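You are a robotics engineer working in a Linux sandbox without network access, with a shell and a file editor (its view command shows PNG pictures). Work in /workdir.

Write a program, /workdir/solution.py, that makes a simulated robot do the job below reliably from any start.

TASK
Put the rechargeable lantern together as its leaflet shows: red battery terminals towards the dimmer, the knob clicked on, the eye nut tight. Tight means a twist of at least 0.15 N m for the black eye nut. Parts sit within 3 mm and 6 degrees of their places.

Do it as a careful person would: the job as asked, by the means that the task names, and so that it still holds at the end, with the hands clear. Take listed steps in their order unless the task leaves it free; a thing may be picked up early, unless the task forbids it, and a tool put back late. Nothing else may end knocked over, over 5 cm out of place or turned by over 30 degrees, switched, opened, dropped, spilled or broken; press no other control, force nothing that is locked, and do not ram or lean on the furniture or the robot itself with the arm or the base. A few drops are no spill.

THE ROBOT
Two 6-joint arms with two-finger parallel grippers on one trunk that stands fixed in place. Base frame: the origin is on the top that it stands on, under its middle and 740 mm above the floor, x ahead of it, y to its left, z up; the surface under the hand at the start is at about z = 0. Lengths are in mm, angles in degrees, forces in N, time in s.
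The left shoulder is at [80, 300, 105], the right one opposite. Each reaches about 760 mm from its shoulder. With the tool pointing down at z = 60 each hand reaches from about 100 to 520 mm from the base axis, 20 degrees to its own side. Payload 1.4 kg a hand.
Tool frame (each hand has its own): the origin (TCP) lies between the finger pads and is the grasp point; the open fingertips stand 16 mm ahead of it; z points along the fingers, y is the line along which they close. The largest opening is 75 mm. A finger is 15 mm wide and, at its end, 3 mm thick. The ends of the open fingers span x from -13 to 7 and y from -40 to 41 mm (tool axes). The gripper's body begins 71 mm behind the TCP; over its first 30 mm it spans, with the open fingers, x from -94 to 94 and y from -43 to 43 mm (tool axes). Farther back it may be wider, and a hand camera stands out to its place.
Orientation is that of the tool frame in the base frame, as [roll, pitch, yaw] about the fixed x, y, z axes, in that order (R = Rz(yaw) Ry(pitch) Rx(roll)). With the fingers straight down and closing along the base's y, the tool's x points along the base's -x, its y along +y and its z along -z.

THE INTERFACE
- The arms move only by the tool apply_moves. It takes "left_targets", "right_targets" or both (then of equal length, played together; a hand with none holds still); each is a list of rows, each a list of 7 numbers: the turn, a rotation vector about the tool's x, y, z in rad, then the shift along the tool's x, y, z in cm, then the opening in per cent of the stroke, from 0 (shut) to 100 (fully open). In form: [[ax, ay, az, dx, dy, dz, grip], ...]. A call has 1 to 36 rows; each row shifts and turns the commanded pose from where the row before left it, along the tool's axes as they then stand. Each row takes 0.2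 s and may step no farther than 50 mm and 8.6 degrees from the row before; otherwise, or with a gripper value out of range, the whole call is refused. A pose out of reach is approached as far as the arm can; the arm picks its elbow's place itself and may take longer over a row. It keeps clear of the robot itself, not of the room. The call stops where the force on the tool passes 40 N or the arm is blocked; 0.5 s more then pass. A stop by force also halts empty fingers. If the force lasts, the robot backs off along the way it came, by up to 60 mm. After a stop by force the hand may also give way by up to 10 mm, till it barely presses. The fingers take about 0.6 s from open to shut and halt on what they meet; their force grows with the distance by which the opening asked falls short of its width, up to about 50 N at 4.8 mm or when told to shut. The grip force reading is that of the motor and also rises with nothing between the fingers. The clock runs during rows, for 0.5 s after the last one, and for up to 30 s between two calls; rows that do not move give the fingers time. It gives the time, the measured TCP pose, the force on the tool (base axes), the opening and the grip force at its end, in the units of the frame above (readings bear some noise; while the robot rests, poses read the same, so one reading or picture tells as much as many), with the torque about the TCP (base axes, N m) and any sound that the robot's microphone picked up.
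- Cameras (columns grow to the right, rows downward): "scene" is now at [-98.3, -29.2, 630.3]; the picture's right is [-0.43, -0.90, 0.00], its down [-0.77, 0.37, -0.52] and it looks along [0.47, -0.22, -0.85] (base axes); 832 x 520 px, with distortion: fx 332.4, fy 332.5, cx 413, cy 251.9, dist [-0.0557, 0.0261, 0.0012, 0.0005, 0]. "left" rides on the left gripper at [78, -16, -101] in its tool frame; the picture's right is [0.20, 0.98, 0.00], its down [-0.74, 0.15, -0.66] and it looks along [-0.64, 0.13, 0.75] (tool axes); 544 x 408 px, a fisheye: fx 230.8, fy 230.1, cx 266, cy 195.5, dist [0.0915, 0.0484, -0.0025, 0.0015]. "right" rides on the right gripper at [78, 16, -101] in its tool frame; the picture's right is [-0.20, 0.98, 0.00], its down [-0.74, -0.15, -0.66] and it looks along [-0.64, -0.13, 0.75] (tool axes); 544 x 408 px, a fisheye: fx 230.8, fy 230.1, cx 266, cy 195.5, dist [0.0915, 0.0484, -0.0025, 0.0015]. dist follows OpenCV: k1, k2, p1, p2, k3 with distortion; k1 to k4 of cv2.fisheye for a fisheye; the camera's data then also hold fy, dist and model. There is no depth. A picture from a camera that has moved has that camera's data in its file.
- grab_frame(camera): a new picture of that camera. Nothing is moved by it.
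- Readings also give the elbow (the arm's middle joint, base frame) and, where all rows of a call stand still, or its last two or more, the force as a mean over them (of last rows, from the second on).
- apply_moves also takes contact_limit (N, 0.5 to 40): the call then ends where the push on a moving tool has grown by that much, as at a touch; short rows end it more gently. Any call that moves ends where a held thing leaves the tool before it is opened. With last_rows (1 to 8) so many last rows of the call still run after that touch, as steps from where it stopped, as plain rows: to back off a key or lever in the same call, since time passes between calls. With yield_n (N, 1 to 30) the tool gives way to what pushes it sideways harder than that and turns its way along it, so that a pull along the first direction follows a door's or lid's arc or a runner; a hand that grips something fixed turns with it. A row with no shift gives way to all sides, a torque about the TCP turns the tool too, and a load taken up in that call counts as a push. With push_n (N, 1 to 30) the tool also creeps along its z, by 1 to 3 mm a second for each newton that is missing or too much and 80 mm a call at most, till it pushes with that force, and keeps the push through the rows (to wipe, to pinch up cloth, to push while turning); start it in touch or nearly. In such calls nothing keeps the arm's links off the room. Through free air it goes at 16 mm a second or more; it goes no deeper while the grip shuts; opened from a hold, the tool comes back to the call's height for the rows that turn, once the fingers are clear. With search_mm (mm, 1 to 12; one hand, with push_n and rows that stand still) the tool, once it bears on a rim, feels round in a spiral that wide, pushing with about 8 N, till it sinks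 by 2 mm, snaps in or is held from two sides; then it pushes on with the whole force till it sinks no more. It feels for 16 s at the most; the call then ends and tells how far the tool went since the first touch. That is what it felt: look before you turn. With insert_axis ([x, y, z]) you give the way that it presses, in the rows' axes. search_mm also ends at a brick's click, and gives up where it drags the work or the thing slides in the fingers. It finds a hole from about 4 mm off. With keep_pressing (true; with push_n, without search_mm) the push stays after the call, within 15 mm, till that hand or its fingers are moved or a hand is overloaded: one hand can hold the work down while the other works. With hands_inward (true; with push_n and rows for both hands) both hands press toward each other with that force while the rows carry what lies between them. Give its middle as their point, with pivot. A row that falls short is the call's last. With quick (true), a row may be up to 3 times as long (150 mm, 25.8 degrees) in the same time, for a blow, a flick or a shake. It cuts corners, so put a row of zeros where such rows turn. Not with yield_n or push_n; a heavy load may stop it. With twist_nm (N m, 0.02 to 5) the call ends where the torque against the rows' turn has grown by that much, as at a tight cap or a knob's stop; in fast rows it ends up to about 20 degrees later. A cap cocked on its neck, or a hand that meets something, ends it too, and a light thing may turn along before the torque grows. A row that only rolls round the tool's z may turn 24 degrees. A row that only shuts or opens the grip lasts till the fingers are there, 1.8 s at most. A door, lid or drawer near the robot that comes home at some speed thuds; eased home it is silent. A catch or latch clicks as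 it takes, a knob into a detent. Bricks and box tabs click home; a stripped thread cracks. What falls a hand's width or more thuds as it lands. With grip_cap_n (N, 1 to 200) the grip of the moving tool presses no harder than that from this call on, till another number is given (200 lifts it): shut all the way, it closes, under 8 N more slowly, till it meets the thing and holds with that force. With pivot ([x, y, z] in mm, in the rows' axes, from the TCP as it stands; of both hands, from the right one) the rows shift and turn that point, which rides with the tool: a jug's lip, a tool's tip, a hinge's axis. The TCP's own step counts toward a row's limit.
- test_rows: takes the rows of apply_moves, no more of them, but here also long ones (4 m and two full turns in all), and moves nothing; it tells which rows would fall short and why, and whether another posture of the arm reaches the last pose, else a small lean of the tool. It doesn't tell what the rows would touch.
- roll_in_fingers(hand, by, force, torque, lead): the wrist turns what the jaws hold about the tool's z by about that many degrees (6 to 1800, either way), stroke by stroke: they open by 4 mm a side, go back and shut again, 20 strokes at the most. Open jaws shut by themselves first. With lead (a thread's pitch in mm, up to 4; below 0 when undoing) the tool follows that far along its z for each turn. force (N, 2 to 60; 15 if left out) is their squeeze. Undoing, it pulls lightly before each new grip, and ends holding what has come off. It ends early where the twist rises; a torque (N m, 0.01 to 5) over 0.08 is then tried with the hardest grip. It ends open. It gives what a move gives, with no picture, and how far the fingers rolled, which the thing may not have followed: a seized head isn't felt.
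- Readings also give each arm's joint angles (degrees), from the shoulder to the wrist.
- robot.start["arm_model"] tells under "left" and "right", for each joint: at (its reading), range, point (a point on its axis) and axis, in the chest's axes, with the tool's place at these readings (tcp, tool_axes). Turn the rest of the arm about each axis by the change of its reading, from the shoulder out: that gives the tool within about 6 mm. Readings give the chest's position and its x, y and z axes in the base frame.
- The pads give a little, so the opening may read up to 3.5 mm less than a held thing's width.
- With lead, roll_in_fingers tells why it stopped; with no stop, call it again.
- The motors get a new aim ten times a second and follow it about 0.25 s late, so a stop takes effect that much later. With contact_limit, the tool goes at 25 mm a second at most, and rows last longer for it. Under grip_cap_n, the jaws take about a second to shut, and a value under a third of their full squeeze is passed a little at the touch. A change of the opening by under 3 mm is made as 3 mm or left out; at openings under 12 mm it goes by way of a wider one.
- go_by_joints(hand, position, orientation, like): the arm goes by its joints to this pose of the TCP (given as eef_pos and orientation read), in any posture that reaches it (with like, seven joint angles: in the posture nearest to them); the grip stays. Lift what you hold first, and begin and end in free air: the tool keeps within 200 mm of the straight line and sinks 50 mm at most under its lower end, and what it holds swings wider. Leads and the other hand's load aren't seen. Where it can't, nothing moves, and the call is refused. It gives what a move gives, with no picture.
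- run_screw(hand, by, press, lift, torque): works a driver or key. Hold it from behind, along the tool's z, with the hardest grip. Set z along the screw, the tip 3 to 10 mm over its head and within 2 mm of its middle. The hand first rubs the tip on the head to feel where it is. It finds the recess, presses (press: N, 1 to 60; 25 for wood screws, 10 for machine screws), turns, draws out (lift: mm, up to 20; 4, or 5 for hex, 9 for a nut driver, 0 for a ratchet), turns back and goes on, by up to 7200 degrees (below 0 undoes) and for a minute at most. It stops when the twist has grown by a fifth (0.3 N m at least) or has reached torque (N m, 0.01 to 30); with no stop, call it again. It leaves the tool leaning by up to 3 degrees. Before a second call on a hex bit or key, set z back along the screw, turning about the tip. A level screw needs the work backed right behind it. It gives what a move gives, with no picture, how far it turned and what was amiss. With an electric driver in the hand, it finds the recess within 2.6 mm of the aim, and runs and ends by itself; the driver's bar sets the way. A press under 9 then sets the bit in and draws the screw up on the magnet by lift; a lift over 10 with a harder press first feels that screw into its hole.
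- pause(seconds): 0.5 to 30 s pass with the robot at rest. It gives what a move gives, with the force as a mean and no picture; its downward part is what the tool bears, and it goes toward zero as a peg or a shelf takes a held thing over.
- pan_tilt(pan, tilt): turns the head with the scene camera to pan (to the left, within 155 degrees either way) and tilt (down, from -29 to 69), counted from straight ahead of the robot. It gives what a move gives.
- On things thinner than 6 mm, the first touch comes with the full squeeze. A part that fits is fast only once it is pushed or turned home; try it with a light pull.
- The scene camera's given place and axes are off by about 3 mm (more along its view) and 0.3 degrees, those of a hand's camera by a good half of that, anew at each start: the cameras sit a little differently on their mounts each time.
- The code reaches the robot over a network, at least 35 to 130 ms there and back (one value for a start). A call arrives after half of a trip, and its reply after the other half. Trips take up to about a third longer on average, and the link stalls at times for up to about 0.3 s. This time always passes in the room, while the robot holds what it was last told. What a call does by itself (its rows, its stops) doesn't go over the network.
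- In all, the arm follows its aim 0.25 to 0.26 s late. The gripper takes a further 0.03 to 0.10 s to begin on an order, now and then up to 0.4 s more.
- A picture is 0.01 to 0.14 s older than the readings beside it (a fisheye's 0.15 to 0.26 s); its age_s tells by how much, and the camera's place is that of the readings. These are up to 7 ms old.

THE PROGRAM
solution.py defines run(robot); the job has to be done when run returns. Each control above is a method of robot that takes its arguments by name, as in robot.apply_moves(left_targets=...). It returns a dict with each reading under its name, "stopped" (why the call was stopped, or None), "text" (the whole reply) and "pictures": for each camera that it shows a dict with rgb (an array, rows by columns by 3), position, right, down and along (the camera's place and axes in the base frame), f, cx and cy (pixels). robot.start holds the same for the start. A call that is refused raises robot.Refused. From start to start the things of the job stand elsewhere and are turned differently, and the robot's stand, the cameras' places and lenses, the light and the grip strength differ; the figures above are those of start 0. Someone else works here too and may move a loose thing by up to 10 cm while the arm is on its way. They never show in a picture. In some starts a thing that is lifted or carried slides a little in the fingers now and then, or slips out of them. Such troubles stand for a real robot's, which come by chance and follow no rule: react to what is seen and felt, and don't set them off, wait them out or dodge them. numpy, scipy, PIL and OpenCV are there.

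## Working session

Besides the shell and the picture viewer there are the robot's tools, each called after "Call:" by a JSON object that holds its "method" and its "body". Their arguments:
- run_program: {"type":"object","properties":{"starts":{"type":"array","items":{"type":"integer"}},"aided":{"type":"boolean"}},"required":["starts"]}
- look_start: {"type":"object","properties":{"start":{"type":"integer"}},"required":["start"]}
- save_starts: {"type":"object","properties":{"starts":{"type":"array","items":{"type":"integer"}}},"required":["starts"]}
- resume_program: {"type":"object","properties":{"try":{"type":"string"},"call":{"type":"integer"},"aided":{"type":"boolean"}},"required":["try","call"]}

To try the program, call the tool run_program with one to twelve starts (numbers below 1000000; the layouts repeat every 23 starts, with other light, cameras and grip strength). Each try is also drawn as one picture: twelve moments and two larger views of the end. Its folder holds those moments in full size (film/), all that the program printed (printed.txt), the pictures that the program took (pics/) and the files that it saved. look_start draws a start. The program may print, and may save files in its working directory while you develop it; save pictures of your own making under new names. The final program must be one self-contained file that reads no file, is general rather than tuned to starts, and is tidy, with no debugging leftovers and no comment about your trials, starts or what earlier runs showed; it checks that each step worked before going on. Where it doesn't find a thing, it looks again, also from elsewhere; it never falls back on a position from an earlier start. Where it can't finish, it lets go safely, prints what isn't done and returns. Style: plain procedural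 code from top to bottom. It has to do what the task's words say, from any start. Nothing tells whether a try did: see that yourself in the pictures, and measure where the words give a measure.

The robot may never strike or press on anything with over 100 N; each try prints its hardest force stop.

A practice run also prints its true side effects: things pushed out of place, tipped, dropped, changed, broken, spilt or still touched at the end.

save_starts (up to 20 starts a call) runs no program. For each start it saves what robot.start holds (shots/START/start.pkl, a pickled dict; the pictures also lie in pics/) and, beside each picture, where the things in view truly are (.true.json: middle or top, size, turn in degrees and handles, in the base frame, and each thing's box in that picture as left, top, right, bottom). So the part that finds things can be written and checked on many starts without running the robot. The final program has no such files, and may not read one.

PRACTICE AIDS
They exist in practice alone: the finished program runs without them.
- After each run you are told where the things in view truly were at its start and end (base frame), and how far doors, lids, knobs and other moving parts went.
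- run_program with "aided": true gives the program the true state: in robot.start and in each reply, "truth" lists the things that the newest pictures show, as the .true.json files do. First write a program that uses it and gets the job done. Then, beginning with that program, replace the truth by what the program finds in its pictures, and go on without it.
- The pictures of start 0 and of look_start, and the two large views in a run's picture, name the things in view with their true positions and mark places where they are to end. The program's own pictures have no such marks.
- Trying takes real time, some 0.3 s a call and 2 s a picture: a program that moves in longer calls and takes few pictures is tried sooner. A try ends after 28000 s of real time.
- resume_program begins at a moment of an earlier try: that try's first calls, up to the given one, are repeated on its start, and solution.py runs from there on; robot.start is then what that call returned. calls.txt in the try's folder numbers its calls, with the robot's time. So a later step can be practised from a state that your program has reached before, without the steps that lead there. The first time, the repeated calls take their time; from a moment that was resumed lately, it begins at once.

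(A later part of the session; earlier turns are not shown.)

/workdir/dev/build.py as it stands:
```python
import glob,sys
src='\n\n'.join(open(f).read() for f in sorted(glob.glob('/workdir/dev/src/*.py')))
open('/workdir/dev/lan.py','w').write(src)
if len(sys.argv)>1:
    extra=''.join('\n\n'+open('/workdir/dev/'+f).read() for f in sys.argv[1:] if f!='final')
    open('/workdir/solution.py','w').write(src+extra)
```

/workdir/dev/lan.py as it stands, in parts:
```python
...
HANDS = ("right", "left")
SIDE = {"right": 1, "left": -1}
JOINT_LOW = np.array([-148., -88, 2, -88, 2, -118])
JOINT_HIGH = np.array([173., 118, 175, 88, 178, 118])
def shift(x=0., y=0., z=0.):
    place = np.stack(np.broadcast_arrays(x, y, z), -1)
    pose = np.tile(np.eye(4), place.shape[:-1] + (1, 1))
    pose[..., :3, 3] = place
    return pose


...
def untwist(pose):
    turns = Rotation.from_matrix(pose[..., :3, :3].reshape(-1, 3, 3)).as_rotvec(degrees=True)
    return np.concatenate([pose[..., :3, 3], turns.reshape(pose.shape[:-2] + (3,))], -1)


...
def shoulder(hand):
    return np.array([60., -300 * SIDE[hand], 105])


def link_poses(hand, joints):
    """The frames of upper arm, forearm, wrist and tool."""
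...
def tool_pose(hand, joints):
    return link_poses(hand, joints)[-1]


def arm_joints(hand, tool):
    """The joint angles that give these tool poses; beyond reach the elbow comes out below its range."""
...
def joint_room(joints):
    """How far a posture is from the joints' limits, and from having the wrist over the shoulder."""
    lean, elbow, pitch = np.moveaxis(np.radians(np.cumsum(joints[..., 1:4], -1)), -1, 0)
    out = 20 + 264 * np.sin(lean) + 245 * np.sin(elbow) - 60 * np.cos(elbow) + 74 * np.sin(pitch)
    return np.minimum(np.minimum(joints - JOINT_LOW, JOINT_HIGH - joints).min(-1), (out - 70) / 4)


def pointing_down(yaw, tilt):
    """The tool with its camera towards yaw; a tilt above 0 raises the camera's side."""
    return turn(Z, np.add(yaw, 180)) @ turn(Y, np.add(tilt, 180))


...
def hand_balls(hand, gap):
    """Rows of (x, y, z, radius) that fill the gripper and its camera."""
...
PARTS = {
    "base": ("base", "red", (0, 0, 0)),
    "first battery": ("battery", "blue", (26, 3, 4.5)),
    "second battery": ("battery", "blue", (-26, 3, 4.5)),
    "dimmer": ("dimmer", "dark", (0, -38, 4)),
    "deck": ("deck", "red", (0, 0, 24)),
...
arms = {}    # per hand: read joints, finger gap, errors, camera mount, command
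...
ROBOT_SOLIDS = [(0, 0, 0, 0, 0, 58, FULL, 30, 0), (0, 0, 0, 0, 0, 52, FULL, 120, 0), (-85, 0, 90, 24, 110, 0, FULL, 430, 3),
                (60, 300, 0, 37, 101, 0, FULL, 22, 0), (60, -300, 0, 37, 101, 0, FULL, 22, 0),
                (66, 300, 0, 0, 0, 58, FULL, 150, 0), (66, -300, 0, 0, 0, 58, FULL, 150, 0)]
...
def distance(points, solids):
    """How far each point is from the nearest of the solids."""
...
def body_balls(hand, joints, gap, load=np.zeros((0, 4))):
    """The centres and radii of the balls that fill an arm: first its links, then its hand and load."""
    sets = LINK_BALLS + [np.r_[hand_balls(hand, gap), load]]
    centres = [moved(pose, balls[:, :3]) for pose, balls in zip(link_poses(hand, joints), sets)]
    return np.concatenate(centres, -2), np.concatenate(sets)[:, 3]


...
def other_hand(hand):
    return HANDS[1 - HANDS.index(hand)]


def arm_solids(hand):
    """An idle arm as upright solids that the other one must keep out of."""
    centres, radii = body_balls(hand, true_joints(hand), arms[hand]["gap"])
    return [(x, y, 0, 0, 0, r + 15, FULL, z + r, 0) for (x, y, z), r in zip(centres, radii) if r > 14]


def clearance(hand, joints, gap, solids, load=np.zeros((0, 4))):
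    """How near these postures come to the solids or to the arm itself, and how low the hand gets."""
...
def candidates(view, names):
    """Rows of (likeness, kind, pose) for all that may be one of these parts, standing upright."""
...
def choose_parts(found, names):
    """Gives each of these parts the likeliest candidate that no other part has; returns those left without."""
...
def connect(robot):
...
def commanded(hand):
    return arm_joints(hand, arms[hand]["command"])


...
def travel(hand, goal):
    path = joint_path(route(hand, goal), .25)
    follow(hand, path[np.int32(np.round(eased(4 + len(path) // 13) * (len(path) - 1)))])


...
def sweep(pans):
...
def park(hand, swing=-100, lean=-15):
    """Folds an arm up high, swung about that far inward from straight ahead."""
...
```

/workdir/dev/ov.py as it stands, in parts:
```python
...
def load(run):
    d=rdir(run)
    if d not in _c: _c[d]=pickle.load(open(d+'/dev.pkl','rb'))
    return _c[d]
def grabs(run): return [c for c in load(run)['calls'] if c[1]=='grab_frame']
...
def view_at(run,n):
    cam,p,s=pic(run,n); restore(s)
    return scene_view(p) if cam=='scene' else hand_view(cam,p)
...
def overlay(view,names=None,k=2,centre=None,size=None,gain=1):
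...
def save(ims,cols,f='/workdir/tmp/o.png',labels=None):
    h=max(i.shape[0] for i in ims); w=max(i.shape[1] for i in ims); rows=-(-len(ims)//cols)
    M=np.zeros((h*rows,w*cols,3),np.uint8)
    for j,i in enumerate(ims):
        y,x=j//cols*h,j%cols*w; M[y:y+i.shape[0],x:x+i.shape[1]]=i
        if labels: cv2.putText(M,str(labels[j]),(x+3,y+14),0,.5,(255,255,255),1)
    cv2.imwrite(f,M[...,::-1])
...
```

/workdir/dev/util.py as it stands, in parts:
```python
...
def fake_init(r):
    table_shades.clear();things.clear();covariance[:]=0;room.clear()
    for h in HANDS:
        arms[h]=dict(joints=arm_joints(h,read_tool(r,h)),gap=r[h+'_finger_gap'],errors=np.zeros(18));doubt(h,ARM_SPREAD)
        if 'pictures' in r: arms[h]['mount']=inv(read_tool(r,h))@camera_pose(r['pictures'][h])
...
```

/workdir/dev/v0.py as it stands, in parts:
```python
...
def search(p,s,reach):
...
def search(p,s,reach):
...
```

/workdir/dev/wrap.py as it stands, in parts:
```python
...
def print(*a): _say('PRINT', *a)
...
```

```bash
cd /workdir/dev && cat > exp.py <<'E'
def _main(robot):
    connect(robot)
    found = [find for view in sweep((-50, 0, 50)) for find in candidates(view, PARTS)]
    choose_parts(found, list(PARTS))
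    rng = np.random.default_rng(int(abs(robot.start['left_eef_pos'][0]) * 10))
    out = []
    for hand in HANDS:
        park(other_hand(hand))
        travel(hand, np.array([20., -15, 85, 85, 90, 0]))
        start = commanded(hand); k = 0
        oj = arms[other_hand(hand)]['joints'].copy()
        while k < 260:
            kind = k % 4
            centre = [shoulder(hand), shoulder(hand), np.zeros(3), shoulder(other_hand(hand))][kind]
            r, a = rng.uniform(70, 230), rng.uniform(-130, 130)
            p = centre[:2] + r * np.array([np.cos(np.radians(a)), np.sin(np.radians(a))])
            T = shift(*p, rng.choice([15, 30, 50, 120, 190])) @ pointing_down(rng.uniform(0, 360), rng.uniform(-55, 35))
            q = arm_joints(hand, T)
            if joint_room(q) < 2 or q[2] < 28: continue
            near = clearance(hand, q, 40, ROBOT_SOLIDS + arm_solids(other_hand(hand)))[0]
            if not -25 < near < 35: continue
            via = arm_joints(hand, shift(z=70) @ T)
            if joint_room(via) < 1: via = q + [0, -10, -10, 10, 0, 0]; via = via.clip(JOINT_LOW + 2, JOINT_HIGH - 2)
            path = np.r_[np.linspace(start, via, 21), np.linspace(via, q, 16)[1:]]
            poses = tool_pose(hand, path); steps = untwist(inv(poses[:-1]) @ poses[1:])
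            gap = rng.choice([25, 40, 63])
            rows = np.c_[np.radians(steps[:, 3:]), steps[:, :3] / 10, np.full(len(steps), gap / .75)]
            try: text = robot._r.test_rows(**{hand + '_targets': rows.tolist()})
            except robot.Refused as e: text = {'text': 'REFUSED ' + str(e)}
            out.append((hand, path, gap, oj, {a: b for a, b in text.items() if a not in ('pictures', 'truth')})); k += 1
    _pk.dump(out, open('rows.pkl', 'wb'))
E
python3 build.py wrap.py exp.py
```

```text
(no output)
```

Call:
{"method": "run_program", "body": {"starts": [23], "aided": true}}

```text
start 23: the program ran to its end; ended at 65 s after 532 calls; force stops 0; side effects: none; picture: runs/021_start23/film.png
truly, at the start (base frame, mm): lantern base middle [373.0, -157.0, 79.0], turned -28.0 degrees; blue battery middle [239.0, -416.0, 17.0], turned 130.0 degrees; blue battery middle [242.0, -190.0, 17.0], turned 73.0 degrees; dimmer switch middle [138.0, -110.0, 27.0], turned -20.0 degrees; lantern deck middle [219.0, 10.0, 18.0], turned -71.0 degrees; reflector ring middle [162.0, -208.0, 7.0], turned 53.0 degrees; lamp column middle [266.0, -491.0, 32.0], turned -122.0 degrees; clear globe middle [618.0, -413.0, 42.0], turned 112.0 degrees; lantern hood middle [370.0, -398.0, 14.0], turned -164.0 degrees; yellow dimmer knob middle [383.0, 6.0, 8.0], turned 29.0 degrees; black eye nut middle [472.0, -308.0, 15.0], turned -68.0 degrees; lantern leaflet middle [571.0, -26.0, 133.0], turned -59.0 degrees
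truly, at the end (base frame, mm): lantern base middle [373.0, -157.0, 79.0], turned -28.0 degrees; blue battery middle [242.0, -190.0, 17.0], turned 73.0 degrees; dimmer switch middle [138.0, -110.0, 27.0], turned -20.0 degrees; lantern deck middle [219.0, 10.0, 18.0], turned -71.0 degrees; reflector ring middle [162.0, -208.0, 7.0], turned 53.0 degrees; clear globe middle [618.0, -413.0, 42.0], turned 112.0 degrees; lantern hood middle [370.0, -398.0, 14.0], turned -164.0 degrees; yellow dimmer knob middle [383.0, 6.0, 8.0], turned 29.0 degrees; black eye nut middle [472.0, -308.0, 15.0], turned -68.0 degrees; lantern leaflet middle [571.0, -26.0, 133.0], turned -59.0 degrees
placed 0 cpu 7 real 113
```

```bash
cd /workdir/dev; python3 - <<'E'
import pickle,re,collections
o=pickle.load(open('/workdir/runs/021_start23/rows.pkl','rb'))
for x in o[:7]: print(str(x[4])[:600]); print()
print(collections.Counter(re.sub(r'[\d.]+','#',m) for x in o for m in re.findall(r'row \d+: ([^;]*);',x[4]['text'])[:1]))
E
```

```text
{'stopped': None, 'text': 'every row is in reach', 'every row is in reach': ''}

{'stopped': None, 'text': 'every row is in reach', 'every row is in reach': ''}

{'stopped': None, 'text': "right hand would fall short: row 18, 19, 20, 22, 23, 24, 25, 26, 27, 28, 29, 30, 31, 32, 33, 34, 35 (row 18: the arm would meet the robot's body; short by 15.0 mm and 2.0 degrees; another posture of the arm reaches the last pose)", 'right hand would fall short': "row 18, 19, 20, 22, 23, 24, 25, 26, 27, 28, 29, 30, 31, 32, 33, 34, 35 (row 18: the arm would meet the robot's body; short by 15.0 mm and 2.0 degrees; another posture of the arm reaches the last pose)"}

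{'stopped': None, 'text': 'right hand would fall short: row 18, 19, 20, 21, 22, 23, 24, 25, 26, 27, 28, 29, 30, 31, 32, 33, 34, 35 (row 18: the arm would meet the other arm; short by 13.0 mm and 3.0 degrees; another posture of the arm reaches the last pose)', 'right hand would fall short': 'row 18, 19, 20, 21, 22, 23, 24, 25, 26, 27, 28, 29, 30, 31, 32, 33, 34, 35 (row 18: the arm would meet the other arm; short by 13.0 mm and 3.0 degrees; another posture of the arm reaches the last pose)'}

{'stopped': None, 'text': "right hand would fall short: row 19, 20, 21, 22, 23, 24, 25, 26, 27, 28, 29, 30, 31, 32, 33, 34, 35 (row 19: the arm would meet the robot's body; short by 16.0 mm and 12.0 degrees; no clear posture reaches the last pose from here)", 'right hand would fall short': "row 19, 20, 21, 22, 23, 24, 25, 26, 27, 28, 29, 30, 31, 32, 33, 34, 35 (row 19: the arm would meet the robot's body; short by 16.0 mm and 12.0 degrees; no clear posture reaches the last pose from here)"}

{'stopped': None, 'text': "right hand would fall short: row 20, 21, 22, 23, 24, 25, 26, 27, 28, 29, 30, 31, 32, 33, 34, 35 (row 20: the arm would meet the robot's body; short by 13.0 mm and 11.0 degrees; no clear posture reaches the last pose from here)", 'right hand would fall short': "row 20, 21, 22, 23, 24, 25, 26, 27, 28, 29, 30, 31, 32, 33, 34, 35 (row 20: the arm would meet the robot's body; short by 13.0 mm and 11.0 degrees; no clear posture reaches the last pose from here)"}

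{'stopped': None, 'text': "right hand would fall short: row 33, 34, 35 (row 33: the arm would meet the robot's body; short by 5.0 mm and 0.0 degrees; no clear posture reaches the last pose from here; it does with the tool turned by [-11.0, 1.0, -10.0] degrees about the base axes)", 'right hand would fall short': "row 33, 34, 35 (row 33: the arm would meet the robot's body; short by 5.0 mm and 0.0 degrees; no clear posture reaches the last pose from here; it does with the tool turned by [-11.0, 1.0, -10.0] degrees about the base axes)"}

Counter({"the arm would meet the robot's body": 233, 'the arm would meet the other arm': 42})
```

```bash
cd /workdir/dev && cat > sc.py <<'E'
from util import *
import re,collections
o=pickle.load(open('/workdir/runs/021_start23/rows.pkl','rb'))
fake_init(pickle.load(open('/workdir/shots/0/start.pkl','rb')))
OK=[];BAD=[]
for hand,path,gap,oj,r in o:
    m=re.search(r'\(row (\d+): ([^;]*);',r['text'])
    n=int(m[1]) if m else len(path)
    OK+= [(hand,q,gap,oj) for q in path[max(1,n-6):n]]
    if m: BAD.append((hand,path[n],gap,oj,m[2][19:],path[n-1]))
def groups(hand,gap):
    b=hand_balls(hand,gap); names=['up']*5+['fore']*4+['wr']*2+['body']*16+['motor']*3+['boom']*5+['cam']+['fing']*(len(b)-25)
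    return np.array(names)
SOL=['trunk0','trunk1','mast','plateL','plateR','baseL','baseR']
def table(hand,q,gap,oj):
    c,r=body_balls(hand,q,gap); g=groups(hand,gap); d={}
    for s,n in zip(ROBOT_SOLIDS,SOL):
        if n[-1] in 'LR': n=n[:-1]+('Own' if n[-1]==hand[0].upper() else 'Oth')
        v=distance(np.r_[c,[[s[0],s[1],0]]],[s])[:-1]-r
        for k in set(g):
            if k=='up' and 'Own' in n: continue
            d[k,n]=v[g==k].min()
    P=norm(c[:,None]-c[None],axis=2)-r[:,None]-r
    for k in ('body','boom','cam','fing','motor'):
        for j in ('up','fore'):
            if (k,j)!=('motor','fore'): d[k,j]=P[g==k][:,g==j].min()
    c2,r2=body_balls(other_hand(hand),oj,75); P=norm(c[:,None]-c2[None],axis=2)-r[:,None]-r2
    for k in set(g): d[k,'other']=P[g==k].min()
    return d
if __name__=='__main__':
    T=[table(*x) for x in OK]; keys=list(T[0]); M=np.array([[t[k] for k in keys] for t in T]); lo=np.sort(M,0)[:3]
    B=np.array([[t[k] for k in keys] for t in (table(*x[:4]) for x in BAD)])
    rel=B-lo[0]; who=rel.argmin(1)
    for j,k in enumerate(keys):
        w=who==j
        if w.sum(): print(k,'ok min',lo[:,j].round(),'n',w.sum(),'bad at',np.percentile(B[w,j],[10,50,90,100]).round(),collections.Counter(BAD[i][4][:9] for i in np.flatnonzero(w)).most_common())
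E
python3 sc.py | sed 's/np.str_//g'
```

```text
(('cam'), 'trunk0') ok min [-8. -6. -3.] n 2 bad at [1. 1. 1. 1.] [('the robot', 2)]
(('fing'), 'trunk0') ok min [7. 8. 8.] n 11 bad at [13. 18. 22. 23.] [('the robot', 11)]
(('body'), 'trunk0') ok min [23. 27. 27.] n 1 bad at [28. 28. 28. 28.] [('the robot', 1)]
(('wr'), 'trunk1') ok min [10. 12. 14.] n 1 bad at [8. 8. 8. 8.] [('the robot', 1)]
(('cam'), 'trunk1') ok min [-25. -24. -24.] n 1 bad at [-25. -25. -25. -25.] [('the robot', 1)]
(('fing'), 'trunk1') ok min [-18. -17. -16.] n 10 bad at [-18. -15.  -4.  -4.] [('the robot', 10)]
(('body'), 'trunk1') ok min [-20. -19. -19.] n 2 bad at [-15. -15. -15. -15.] [('the robot', 2)]
(('motor'), 'mast') ok min [ 8.  9. 10.] n 1 bad at [1. 1. 1. 1.] [('the robot', 1)]
(('wr'), 'mast') ok min [3. 4. 5.] n 3 bad at [ 5.  6. 22. 25.] [('the robot', 3)]
(('cam'), 'mast') ok min [-20. -20. -18.] n 9 bad at [-22. -17.  -9.  -7.] [('the robot', 9)]
(('boom'), 'mast') ok min [-8. -7.  4.] n 1 bad at [-10. -10. -10. -10.] [('the robot', 1)]
(('fing'), 'mast') ok min [-5. -3. -0.] n 20 bad at [-9.  0. 12. 16.] [('the robot', 20)]
(('boom'), 'plateOth') ok min [64. 68. 68.] n 1 bad at [60. 60. 60. 60.] [('the robot', 1)]
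(('fing'), 'plateOth') ok min [11. 12. 12.] n 6 bad at [19. 28. 36. 39.] [('the robot', 6)]
(('body'), 'plateOth') ok min [47. 48. 49.] n 4 bad at [45. 56. 65. 67.] [('the robot', 4)]
(('motor'), 'plateOwn') ok min [71. 72. 75.] n 1 bad at [90. 90. 90. 90.] [('the robot', 1)]
(('fing'), 'plateOwn') ok min [4. 5. 6.] n 9 bad at [15. 25. 30. 31.] [('the robot', 9)]
(('body'), 'plateOwn') ok min [44. 45. 46.] n 5 bad at [45. 50. 65. 72.] [('the robot', 5)]
(('motor'), 'baseOth') ok min [41. 43. 43.] n 1 bad at [33. 33. 33. 33.] [('the other', 1)]
(('wr'), 'baseOwn') ok min [ 8. 12. 16.] n 1 bad at [3. 3. 3. 3.] [('the robot', 1)]
(('cam'), 'baseOwn') ok min [-20. -20. -20.] n 10 bad at [-14.  -5.   5.  10.] [('the robot', 10)]
(('boom'), 'baseOwn') ok min [-7. -2. -0.] n 3 bad at [-10.  -4.   2.   4.] [('the robot', 3)]
(('fing'), 'baseOwn') ok min [-7. -7. -5.] n 19 bad at [-9. -4.  3. 12.] [('the robot', 19)]
(('fore'), 'baseOwn') ok min [57. 59. 60.] n 1 bad at [62. 62. 62. 62.] [('the robot', 1)]
(('body'), 'baseOwn') ok min [-2. -1.  2.] n 17 bad at [-1.  6. 16. 18.] [('the robot', 17)]
('body', 'up') ok min [26. 31. 31.] n 10 bad at [28. 32. 44. 54.] [('the robot', 10)]
('boom', 'up') ok min [14. 16. 19.] n 2 bad at [13. 20. 27. 29.] [('the robot', 2)]
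('boom', 'fore') ok min [71. 71. 72.] n 49 bad at [79. 84. 93. 97.] [('the robot', 36), ('the other', 13)]
('cam', 'up') ok min [-11. -10. -10.] n 13 bad at [-11.  -4.   1.   7.] [('the robot', 13)]
('cam', 'fore') ok min [80. 80. 81.] n 11 bad at [84. 88. 90. 91.] [('the robot', 7), ('the other', 4)]
('fing', 'up') ok min [23. 25. 28.] n 16 bad at [20. 28. 34. 39.] [('the robot', 16)]
('fing', 'fore') ok min [105. 105. 106.] n 6 bad at [109. 117. 125. 126.] [('the other', 5), ('the robot', 1)]
('motor', 'up') ok min [51. 53. 55.] n 9 bad at [56. 62. 66. 72.] [('the robot', 9)]
(('wr'), 'other') ok min [22. 25. 25.] n 7 bad at [18. 26. 39. 40.] [('the other', 7)]
(('boom'), 'other') ok min [46. 46. 46.] n 1 bad at [42. 42. 42. 42.] [('the other', 1)]
(('fing'), 'other') ok min [13. 14. 16.] n 4 bad at [11. 19. 25. 27.] [('the other', 4)]
(('body'), 'other') ok min [14. 14. 14.] n 7 bad at [12. 17. 27. 32.] [('the other', 7)]
```

```bash
cd /workdir/dev && cat > sc2.py <<'E'
from sc import *
from scipy.optimize import minimize
T=[table(*x) for x in OK]; keys=[k for k in T[0] if k[1]!='fore' and k[0] not in('up',)]
M=np.array([[t[k] for k in keys] for t in T]); B=np.array([[t[k] for k in keys] for t in (table(*x[:4]) for x in BAD)])
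def loss(m,w=2.):
    sm=lambda D: -w*np.log(np.exp(-(D-m)/w).sum(1))
    return np.logaddexp(0,-sm(M)/2).sum()*.3+np.logaddexp(0,sm(B)/2).sum()+.003*((m-5)**2).sum()
m=minimize(loss,np.full(len(keys),5.),method='L-BFGS-B').x
a=(M-m).min(1); b=(B-m).min(1); who=(B-m).argmin(1)
print('ok',np.percentile(a,[0,1,5,10]).round(),'bad',np.percentile(b,[50,75,90,95,99,100]).round())
for j,k in enumerate(keys):
    if (who==j).sum(): print(*k,round(m[j]),'n',(who==j).sum(),'bad max',B[who==j,j].max().round(),'ok min',M[:,j].min().round())
for i in np.argsort(-b)[:10]: print(b[i].round(),keys[who[i]],BAD[i][0],BAD[i][1].round(),BAD[i][2],BAD[i][4],tool_pose(BAD[i][0],BAD[i][1])[:3,3].round())
for h,q,g in (('left',[111,-26,131,72,86,-61],63),('left',[53,-22,146,60,110,-87],57)):
    t=table(h,np.array(q,float),g,np.array([-100,-15,80,80,90,0.])); print(sorted((round(v),str(k)) for k,v in t.items())[:4])
E
python3 sc2.py | sed 's/np.str_//g'
```

```text
ok [-27. -17.  -5.  -0.] bad [-2.  3.  8. 11. 17. 21.]
cam trunk0 1 n 3 bad max 3.0 ok min -8.0
fing trunk0 17 n 16 bad max 27.0 ok min 7.0
fing trunk1 -15 n 7 bad max -2.0 ok min -18.0
cam mast -12 n 9 bad max -7.0 ok min -20.0
body mast 11 n 29 bad max 22.0 ok min -15.0
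boom mast -7 n 1 bad max -10.0 ok min -8.0
fing mast 1 n 5 bad max 13.0 ok min -5.0
wr mast 15 n 6 bad max 23.0 ok min 3.0
fing plateOth 25 n 8 bad max 42.0 ok min 11.0
cam plateOwn 8 n 1 bad max 12.0 ok min 7.0
fing plateOwn 32 n 43 bad max 45.0 ok min 4.0
cam baseOwn -11 n 14 bad max 10.0 ok min -20.0
body baseOwn 14 n 37 bad max 20.0 ok min -2.0
boom baseOwn 1 n 1 bad max -12.0 ok min -7.0
fing baseOwn 5 n 42 bad max 16.0 ok min -7.0
wr baseOwn 6 n 1 bad max 3.0 ok min 8.0
cam up -8 n 7 bad max -4.0 ok min -11.0
body other 12 n 1 bad max 17.0 ok min 14.0
fing other 23 n 8 bad max 41.0 ok min 13.0
wr other 45 n 36 bad max 62.0 ok min 22.0
21.0 (('cam'), 'baseOwn') left [127. -44. 145.  37.  90.  -0.] 25 the robot's body [-71. 126. 100.]
18.0 (('fing'), 'other') left [ 98.  31.  39.  80.  79. -30.] 40 the other arm [ -10. -146.  239.]
17.0 (('fing'), 'plateOth') left [ 98.  39.  77.  65. 119.  92.] 25 the robot's body [  46. -133.   15.]
16.0 (('wr'), 'other') left [97. 34. 45. 86. 69. 93.] 25 the other arm [ -97. -140.  226.]
16.0 (('wr'), 'other') right [ 96.  32.  52.  85.  89. -41.] 40 the other arm [ 39. 108. 171.]
15.0 (('cam'), 'baseOwn') right [ 73. -49. 148.  34.  87.  -2.] 40 the robot's body [118. -88. 106.]
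15.0 (('fing'), 'plateOth') right [ 84.  20. 101.  22.  57. -37.] 25 the robot's body [ 39. 162.  71.]
14.0 (('fing'), 'trunk1') right [84. 25. 85. 83. 86.  9.] 25 the robot's body [ 73. -14.  97.]
13.0 (('fing'), 'plateOwn') left [-55. -24. 150.  55.  78.  86.] 25 the robot's body [204. 369.  24.]
13.0 (('wr'), 'other') left [ 96.  34.  56.  84.  88. -35.] 25 the other arm [  39. -103.  142.]
[(39, "(('fing'), 'baseOwn')"), (47, "(('fing'), 'trunk1')"), (53, "(('body'), 'baseOwn')"), (56, "(('fing'), 'plateOwn')")]
[(31, "(('fing'), 'baseOwn')"), (41, "(('body'), 'baseOwn')"), (57, "(('motor'), 'baseOwn')"), (61, "(('fing'), 'plateOwn')")]
```

```bash
cd /workdir/dev && cat > sc3.py <<'E'
from sc import *
from scipy.optimize import minimize
def prep(S):
    C=[];R=[];O=[]
    for x in S:
        h,q,g,oj=x[:4]; c,r=body_balls(h,q,g); f=np.array([1,SIDE[h],1]); C.append(c*f); R.append(r)
        O.append(np.array([p[:3,3] for p in link_poses(other_hand(h),oj)[:3]])*f)
    return np.array(C),R[0],np.array(O)
Co,R,Oo=prep(OK); Cb,_,Ob=prep(BAD); g=groups('right',40)
def seg(P,a,b):
    d=b-a; t=(((P-a)*d).sum(-1)/(d*d).sum(-1)).clip(0,1); return norm(P-a-t[...,None]*d,axis=-1)
def parts(p,C,O):
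    r=R+np.select([g=='fing',g=='body',g=='motor',g=='wr',g=='fore',(g=='cam')|(g=='boom')],[0,p[0],p[1],p[2],p[3],p[4]],-200)
    D=[]
    for s in (-1,1):
        A=C*[1,s,1]
        D.append(seg(A,np.array([p[5],300-p[6],p[7]]),np.array([p[5],300+p[6],p[7]]))-p[8])
        D.append(seg(A,np.array([p[9],300,0]),np.array([p[9],300,p[10]]))-p[11])
    D.append(seg(C,np.array([0,0,-50.]),np.array([0,0,p[12]]))-p[13])
    D.append(seg(C,np.array([p[14],0,p[15]]),np.array([p[16],0,450]))-p[17])
    D.append(seg(C,O[:,None,0],O[:,None,1])-p[18])
    D.append(seg(C,O[:,None,1],O[:,None,2])-p[19])
    return (np.array(D)-r).min(-1).T
p0=np.array([0,0,0,0,-20, 60,70,10,50, 60,120,60, 20,70, 0,100,-120,35, 70,70.])
def loss(p,w=2.):
    sm=lambda D: -w*np.log(np.exp(-D/w).sum(1))
    return np.logaddexp(0,-sm(parts(p,Co,Oo))/2).sum()*.3+np.logaddexp(0,sm(parts(p,Cb,Ob))/2).sum()+.002*((p-p0)**2).sum()
keep=parts(p0,Co,Oo).min(1)<45; Co,Oo=Co[keep],Oo[keep]
p=minimize(loss,p0,method='L-BFGS-B',options=dict(maxiter=60)).x
print(p.round()); a=parts(p,Co,Oo);b=parts(p,Cb,Ob)
print('ok',np.percentile(a.min(1),[0,1,5,10]).round(),'bad',np.percentile(b.min(1),[50,75,90,95,99,100]).round())
for j in range(8): print(j,(b.argmin(1)==j).sum(),np.sort(b.min(1)[b.argmin(1)==j])[-4:].round(),np.sort(a[:,j])[:4].round())
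E
time python3 sc3.py
```

```text
[   8.    0.   22.  -23.  -16.   62.   82.   21.   51.   61.  112.   73.   11.   72.  -18.  113. -125.   38.   59.   77.]
ok [-20. -13.  -5.  -1.] bad [-3.  4.  8. 11. 15. 20.]
0 43 [12. 12. 13. 14.] [-14. -13. -12. -11.]
1 103 [ 9. 10. 11. 14.] [-18. -15. -13. -11.]
2 10 [ 5.  6. 12. 13.] [-7. -7. -4. -3.]
3 1 [-11.] [-10.  -9.  -8.  -7.]
4 24 [10. 11. 12. 20.] [-11. -10.  -9.  -8.]
5 52 [ 6.  7.  7. 12.] [-20. -19. -18. -18.]
6 1 [-8.] [-12. -12. -11. -10.]
7 41 [11. 14. 17. 17.] [-20. -19. -19. -18.]
real	2m57.232s
user	2m52.635s
sys	0m6.747s
```

```bash
cd /workdir/dev && W=150 SKIP='park\(|-> True $|look\(|^  File|^ |locate\(' ./lg 20_56 88 105;  python3 - <<'E'
from ov import *
R='20_56'
ns=[c[0] for c in grabs(R) if 90<c[0]<110][:6]
save([cv2.resize(overlay(view_at(R,n),None,1,None,0,1.2),None,fx=.9,fy=.9) for n in ns],3,labels=ns)
E
```

```text
[ 88] set_gap(right,56.1) gap 56.6 force 0.1
[ 89] examine(right,first battery)
[ 90] travel(right,[-4, 11, 93, 79, 102, -79]) miss [-0.17 -0.13 0.03 -0.17 0.48 0.27]
[ 91] sight(right,base) -> True m0.84 q0.95 s2 <339.3,-456.6,-0.0,59>
[ 91] refine(right,first battery,5) -> True q0.88 s3 [26.13 2.82 4.16] tilt [-0.53 -0.07]
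[ 91] sight(right,column) -> True m0.88 q0.92 s7 <498.6,-420.9,-0.0,0>
[ 91] -> True errors [-0.39 -0.21 0.16 -1.8 0.19 -0.78] [-1.2 0.3 1.99 -0.05 0. -0.01]
[ 91] TRUTH [('tern base', [334.0, -454.0, 79.0], 60.0, 0, [0.0, 159.0]), ('e battery', [45.0, 160.0, 17.0], 7.0, 0, [0.0, 35.0]), ('e battery', [344.
[ 91] place_part(second battery)
[ 93] travel(right,[-100, -15, 80, 80, 90, 0]) miss [-0.17 0.5 0.2 0.46 -0.16 -0.67]
[ 93] examine(left,second battery)
[ 95] travel(left,[82, -20, 118, 82, 90, 37]) miss [ 0.21 0.21 0.48 -0.05 0.02 -0.1 ]
[ 96] sight(left,second battery) -> True m0.80 q0.88 s16 <7.9,166.3,-0.0,6>
[ 96] sight(left,deck) -> False m0.84 q0.91 s87 q0.90 s77 q0.88 s86 <125.5,57.8,-0.0,-0>
[ 96] sight(left,knob) -> True m0.88 q0.84 s36 q0.84 s2 <96.3,245.2,-0.0,-2>
[ 97] travel(left,[129, -22, 119, 83, 90, -51]) miss [ 0.21 0.65 -0.54 0.09 0.18 0.45]
[ 98] sight(left,second battery) -> True m0.58 q0.89 s98 q0.88 s14 <29.6,184.7,-0.0,7>
[ 98] sight(left,deck) -> False m0.50 q0.88 s89 q0.88 s90 q0.88 s118 <125.5,57.8,-0.0,-0>
[ 99] travel(left,[141, -17, 120, 86, 97, -38]) miss [ 0.3 -0.35 0.23 0.13 0.12 -0.26]
[ 100] sight(left,second battery) -> True m0.62 q0.91 s45 q0.90 s7 <39.3,187.3,-0.0,7>
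[ 100] sight(left,deck) -> False m0.79 q0.92 s95 q0.92 s94 q0.91 s113 <125.5,57.8,-0.0,-0>
[ 100] sight(left,knob) -> False m0.00 <108.3,248.0,-0.0,-2>
[ 102] travel(left,[68, 2, 121, 80, 80, 21]) miss [-0.55 -0.34 0.25 0.05 0.03 -0.03]
[ 103] sight(left,second battery) -> True m0.71 q0.93 s61 q0.93 s34 <30.1,143.0,0.0,9>
[ 103] sight(left,deck) -> True m0.51 q0.82 s10 <121.0,50.3,-0.0,0>
[ 103] sight(left,dimmer) -> True m0.58 q0.54 s7 <86.3,-128.0,0.0,100>
[ 103] sight(left,knob) -> True m0.88 q0.87 s28 <126.2,235.4,-0.0,-1>
[ 104] travel(left,[100, -27, 121, 85, 102, 85]) miss [ 0.13 -0.37 -0.86 0.28 0.09 -0.38]
[ 105] sight(left,second battery) -> True m0.74 q0.84 s31 q0.78 s6 <35.4,161.0,0.0,7>
[ 105] sight(left,knob) -> True m0.90 q0.85 s10 <127.1,237.3,-0.0,0>
[ 105] -> True errors [-1.77 3.24 -1.92 1.35 -0.37 1.04] [ 0.04 -0.9 -1.13 0.51 0.14 -0. ]
[ 105] plan_part(second battery,10)
[ 105] -> (left,(3,11,0),<240.0,-40.0,0.0,110>) tilt -5
[ 105] pick(left,second battery,(3,11,0))
```

View /workdir/tmp/o.png

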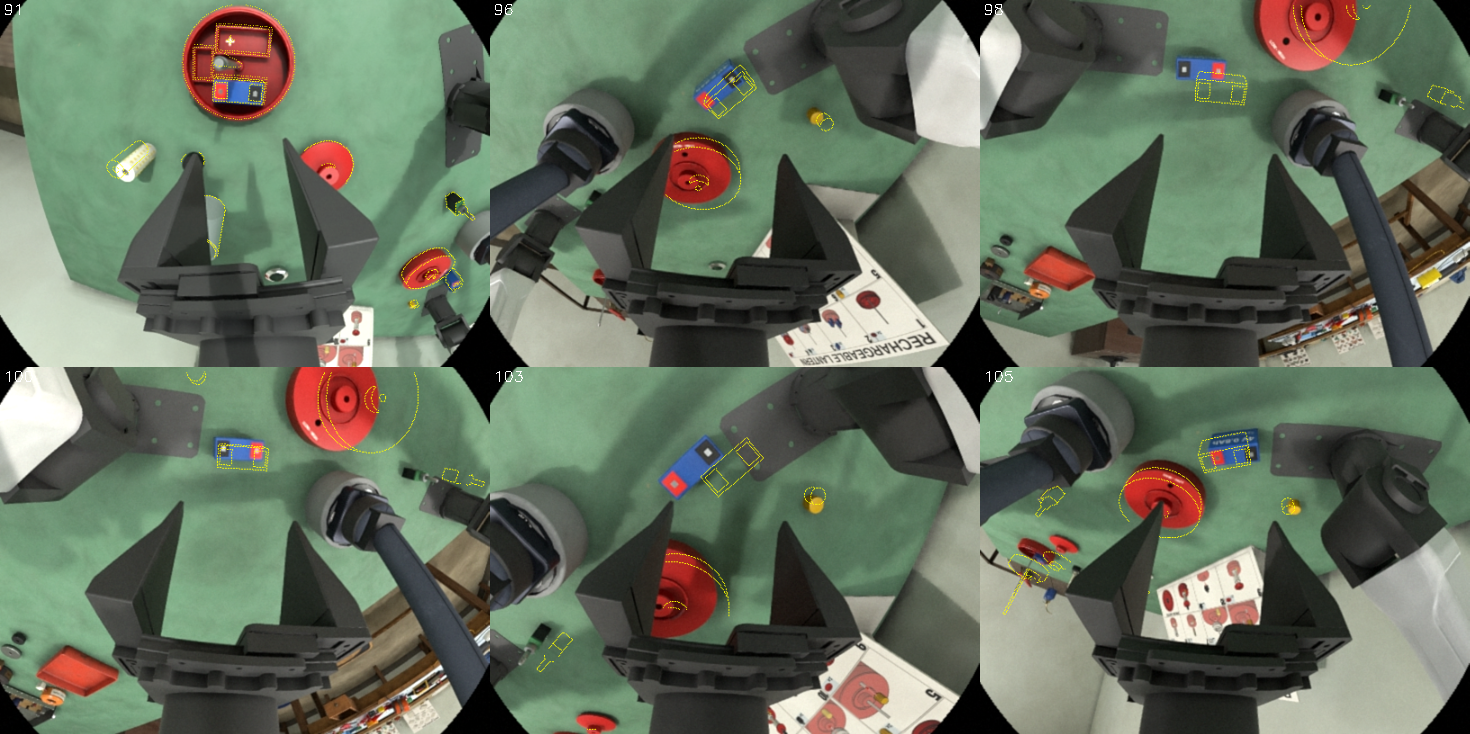

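```bash
cd /workdir/dev; : > exp.py; ls; wc -l src/*; cat build.py; cat wrap.py
```

```text
build.py
c1.py
c2.py
c3.py
c4.py
ed.py
exp.py
jl.py
kin.py
lan.py
lg
mont.py
ov.py
q1.py
sc.py
sc2.py
sc3.py
src
t1.py
t2.py
t3.py
t4.py
util.py
v0.py
wrap.py
x0.py
  120 src/10_geometry.py
  164 src/20_shapes.py
  207 src/30_pictures.py
  236 src/40_estimate.py
   89 src/50_room.py
  172 src/55_survey.py
  257 src/60_plan.py
  136 src/70_motion.py
   74 src/80_look.py
  267 src/85_handle.py
  108 src/90_run.py
 1830 total
import glob,sys
src='\n\n'.join(open(f).read() for f in sorted(glob.glob('/workdir/dev/src/*.py')))
open('/workdir/dev/lan.py','w').write(src)
if len(sys.argv)>1:
    extra=''.join('\n\n'+open('/workdir/dev/'+f).read() for f in sys.argv[1:] if f!='final')
    open('/workdir/solution.py','w').write(src+extra)
# ======== development only
import pickle as _pk, time as _tm, traceback as _tb, copy as _cp, os as _os, glob as _gl
np.set_printoptions(precision=2, suppress=True, linewidth=170)
_G = globals(); _D = {'n': 0, 'depth': 0, 't0': _tm.time()}; _CALLS = []; _SNAPS = []
_LOG = open('log.txt', 'w')
_print = print
def print(*a): _say('PRINT', *a)
def _say(*a):
    _LOG.write(f"[{_D['n']:4d}] " + ' ' * _D['depth'] + ' '.join(str(x) for x in a) + '\n'); _LOG.flush()
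_STATE = ('arms', 'things', 'room', 'table_shades', 'mistakes', 'covariance', 'relays')
def _state():
    seen = room.pop('seen', None); s = _cp.deepcopy({k: _G[k] for k in _STATE})
    if seen is not None: room['seen'] = s['room']['seen'] = seen
    return s
def _restore(s):
    for k in s:
        if isinstance(_G[k], dict): _G[k].clear(); _G[k].update(s[k])
        else: _G[k][:] = s[k]
class _Proxy:
    def __init__(s, r): s._r = r; s.start = r.start; s.Refused = r.Refused
    def __getattr__(s, k):
        def f(**kw):
            pre = _state() if k == 'grab_frame' else None
            r = getattr(s._r, k)(**kw); _D['n'] += 1
            c = {a: b for a, b in r.items() if a != 'pictures'}
            if pre: c['pic'] = {a: b for a, b in r['pictures'][kw['camera']].items() if a != 'rgb'}; c['state'] = pre
            _CALLS.append((_D['n'], k, kw, c))
            if r.get('truth'): _D['truth'] = r['truth']
            for l in r.get('text', '').split('\n'):
                if ':' not in l[:45] or 'sound' in l or 'heard' in l or ('stop' in l and 'so far' not in l) or 'reach' in l:
                    if 'joints allow' in l: continue
                    if k != 'grab_frame' and l.strip(): _say('!!', l[:230])
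            return r
        return f
def _short(x):
    if isinstance(x, dict) and 'rgb' in x: return x['camera']
    if isinstance(x, dict) and 'quality' in x: return f"q{x['quality']:.2f} s{x['surprise']:.0f}"
    if isinstance(x, np.ndarray) and x.shape == (4, 4): return f"<{x[0,3]:.1f},{x[1,3]:.1f},{x[2,3]:.1f},{heading(x):.0f}>"
    if isinstance(x, np.ndarray): return str(x.round().astype(int).tolist()) if x.size < 8 else '..'
    if isinstance(x, (list, tuple)): return '(' + ','.join(_short(y) for y in x[:6]) + ')'
    if isinstance(x, (float, np.floating)): return f'{x:.1f}'
    return str(x)[:60]
def _trace(name, enter=True, after=None):
    f = _G[name]
    def g(*a, **k):
        head = name + _short(a) + (str(k) if k else '')
        if enter: _say(head, f"t={_tm.process_time():.0f}"); _D['depth'] += 1
        try: r = f(*a, **k)
        except Trouble as e: _say('TROUBLE in', name, e); raise
        finally: _D['depth'] -= enter
        extra = after(r, *a, **k) if after else ''
        if extra is not None and (not enter or r is not None or extra): _say(*([] if enter else [head]), '->', _short(r), extra)
        return r
    _G[name] = g
def _sd(n): return np.sqrt(np.diag(covariance)[SLOTS[n]])
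def _thing(r, v, n, *a, **k): return f"{_D.pop('fit', '')} {untwist(things[n]['pose'])[:3] if things[n]['on'] else _short(things[n]['pose'])}" + (f" tilt {np.degrees(things[n]['pose'][:2, 2])}" if things[n]['on'] == 'base' else '')
def _fit(r, v, n, *a):
    if len(_D.get('fit', '')) > 100: return
    _D['fit'] = _D.get('fit', '') + ' ' + _short(r) + (f" d{r['change'][SLOTS[n]]}" if r and things[n]['on'] in HANDS else '')
def _match(r, v, *a):
    if v['camera'] != 'scene': _D['fit'] = f'm{r[0]:.2f}'
def _err(r, h, T, *a, **k): return f'err {(true_tool(h) - T)[:3, 3]} {untwist(inv(T) @ true_tool(h))[3:]}'
for _n in ('survey', 'park', 'pick', 'approach_seat', 'feel_in', 'seat', 'release', 'put_down', 'look', 'press_till_click', 'press_knob', 'tighten', 'start_nut', 'recover', 'locate', 'plan_base', 'back_off', 'place_part', 'place_base'):
    if _n in _G: _trace(_n)
_trace('examine', True, lambda r, h, n: f"errors {arms[h]['errors'][:6]} {arms[h]['errors'][12:]}")
_trace('plan_part', True, lambda r, *a: f"tilt {TILTS[r[1][1]]}")
for _n in ('sight', 'refine'): _trace(_n, False, _thing)
def _held(r, h, n, *a):
    _D.pop('fit', None); t = [t for t in _D.get('truth', []) if _KN[KIND[n]] in t['name']]
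    t = min(t, key=lambda t: norm(np.array(t['centre']) - located(n)[:3, 3]), default=None)
    return f"{_D.pop('acc', '')} held {untwist(held_pose(h, n))[:3]} mid {moved(located(n), np.array([[0, 0, HEIGHT[n] / 2]]))[0]} yaw {heading(located(n)):.0f} tilt {np.degrees(np.arccos(located(n)[2, 2])):.1f}" + (f" TRUE {t['centre']} {t['yaw']} {t['tilt']}" if t else '')
_KN = dict(base='base', battery='battery', dimmer='switch', deck='deck', knob='knob', reflector='reflector', column='column', globe='globe', hood='hood', nut='eye nut')
def _acc(r, v, res):
    n = [n for n in things if things[n]['on'] in HANDS]
    _D['acc'] = _short(res) + (f" d{res['change'][SLOTS[n[0]]]}" if n else '')
_trace('accept', False, _acc); _trace('check_hold', False, _held)
_trace('fit', False, _fit); _trace('match', False, _match)
_trace('glide', False, lambda r, h, T, *a, **k: _err(r, h, T) if k.get('free') is False and not a[:1] == () else None)
_trace('settle', False, _err); _trace('sink', False, lambda r, h, T, *a, **k: f'h {height_over(h, T):.1f}')
_trace('travel', False, lambda r, h, q: f'miss {true_joints(h) - q}')
_trace('set_gap', False, lambda r, h, g, **k: f"gap {arms[h]['gap']} force {link['reply'][h + '_grasp_force']}")
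_trace('turn_nut', False, lambda r, h, *a: f'{np.array(r)} z {true_tool(h)[2, 3]:.1f} ' + str([(t['centre'], t['yaw'], t['tilt']) for t in _D.get('truth', []) if 'eye nut' in t['name']]))
_persist = persist
def persist(step, *a):
    name = a[0] if a else 'base'
    _SNAPS.append((_D['n'], name, _state())); _persist(step, *a)
    _say('TRUTH', [(t['name'][-9:], t['centre'], t['yaw'], t['tilt'], t['foot_top_z']) for t in _D.get('truth', []) if _KN[KIND[name]] in t['name'] or 'base' in t['name']])
_run = run
def _main(robot): _run(robot)
def run(robot):
    try: _main(_Proxy(robot))
    except Exception as e: _say(_tb.format_exc()); _print('EXC', repr(e))
    _pk.dump(dict(calls=_CALLS, snaps=_SNAPS, end=_state(), start={k: v for k, v in robot.start.items() if k != 'pictures'}), open('dev.pkl', 'wb'))
    _print('placed', len(parts_on('base')), 'cpu', round(_tm.process_time()), 'real', round(_tm.time() - _D['t0']))
def _resume(robot, run, n):
    d = _pk.load(open(sorted(_gl.glob(f'/workdir/runs/{run:03d}_*'))[0] + '/dev.pkl' if isinstance(run, int) else f'/workdir/runs/{run}/dev.pkl', 'rb'))
    s = [s[2] for s in d['snaps'] if s[0] == n] or [c[3]['state'] for c in d['calls'] if c[0] == n and 'state' in c[3]]
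    _restore(s[0]); link.update(robot=robot, reply=robot.start); _D['n'] = n
```

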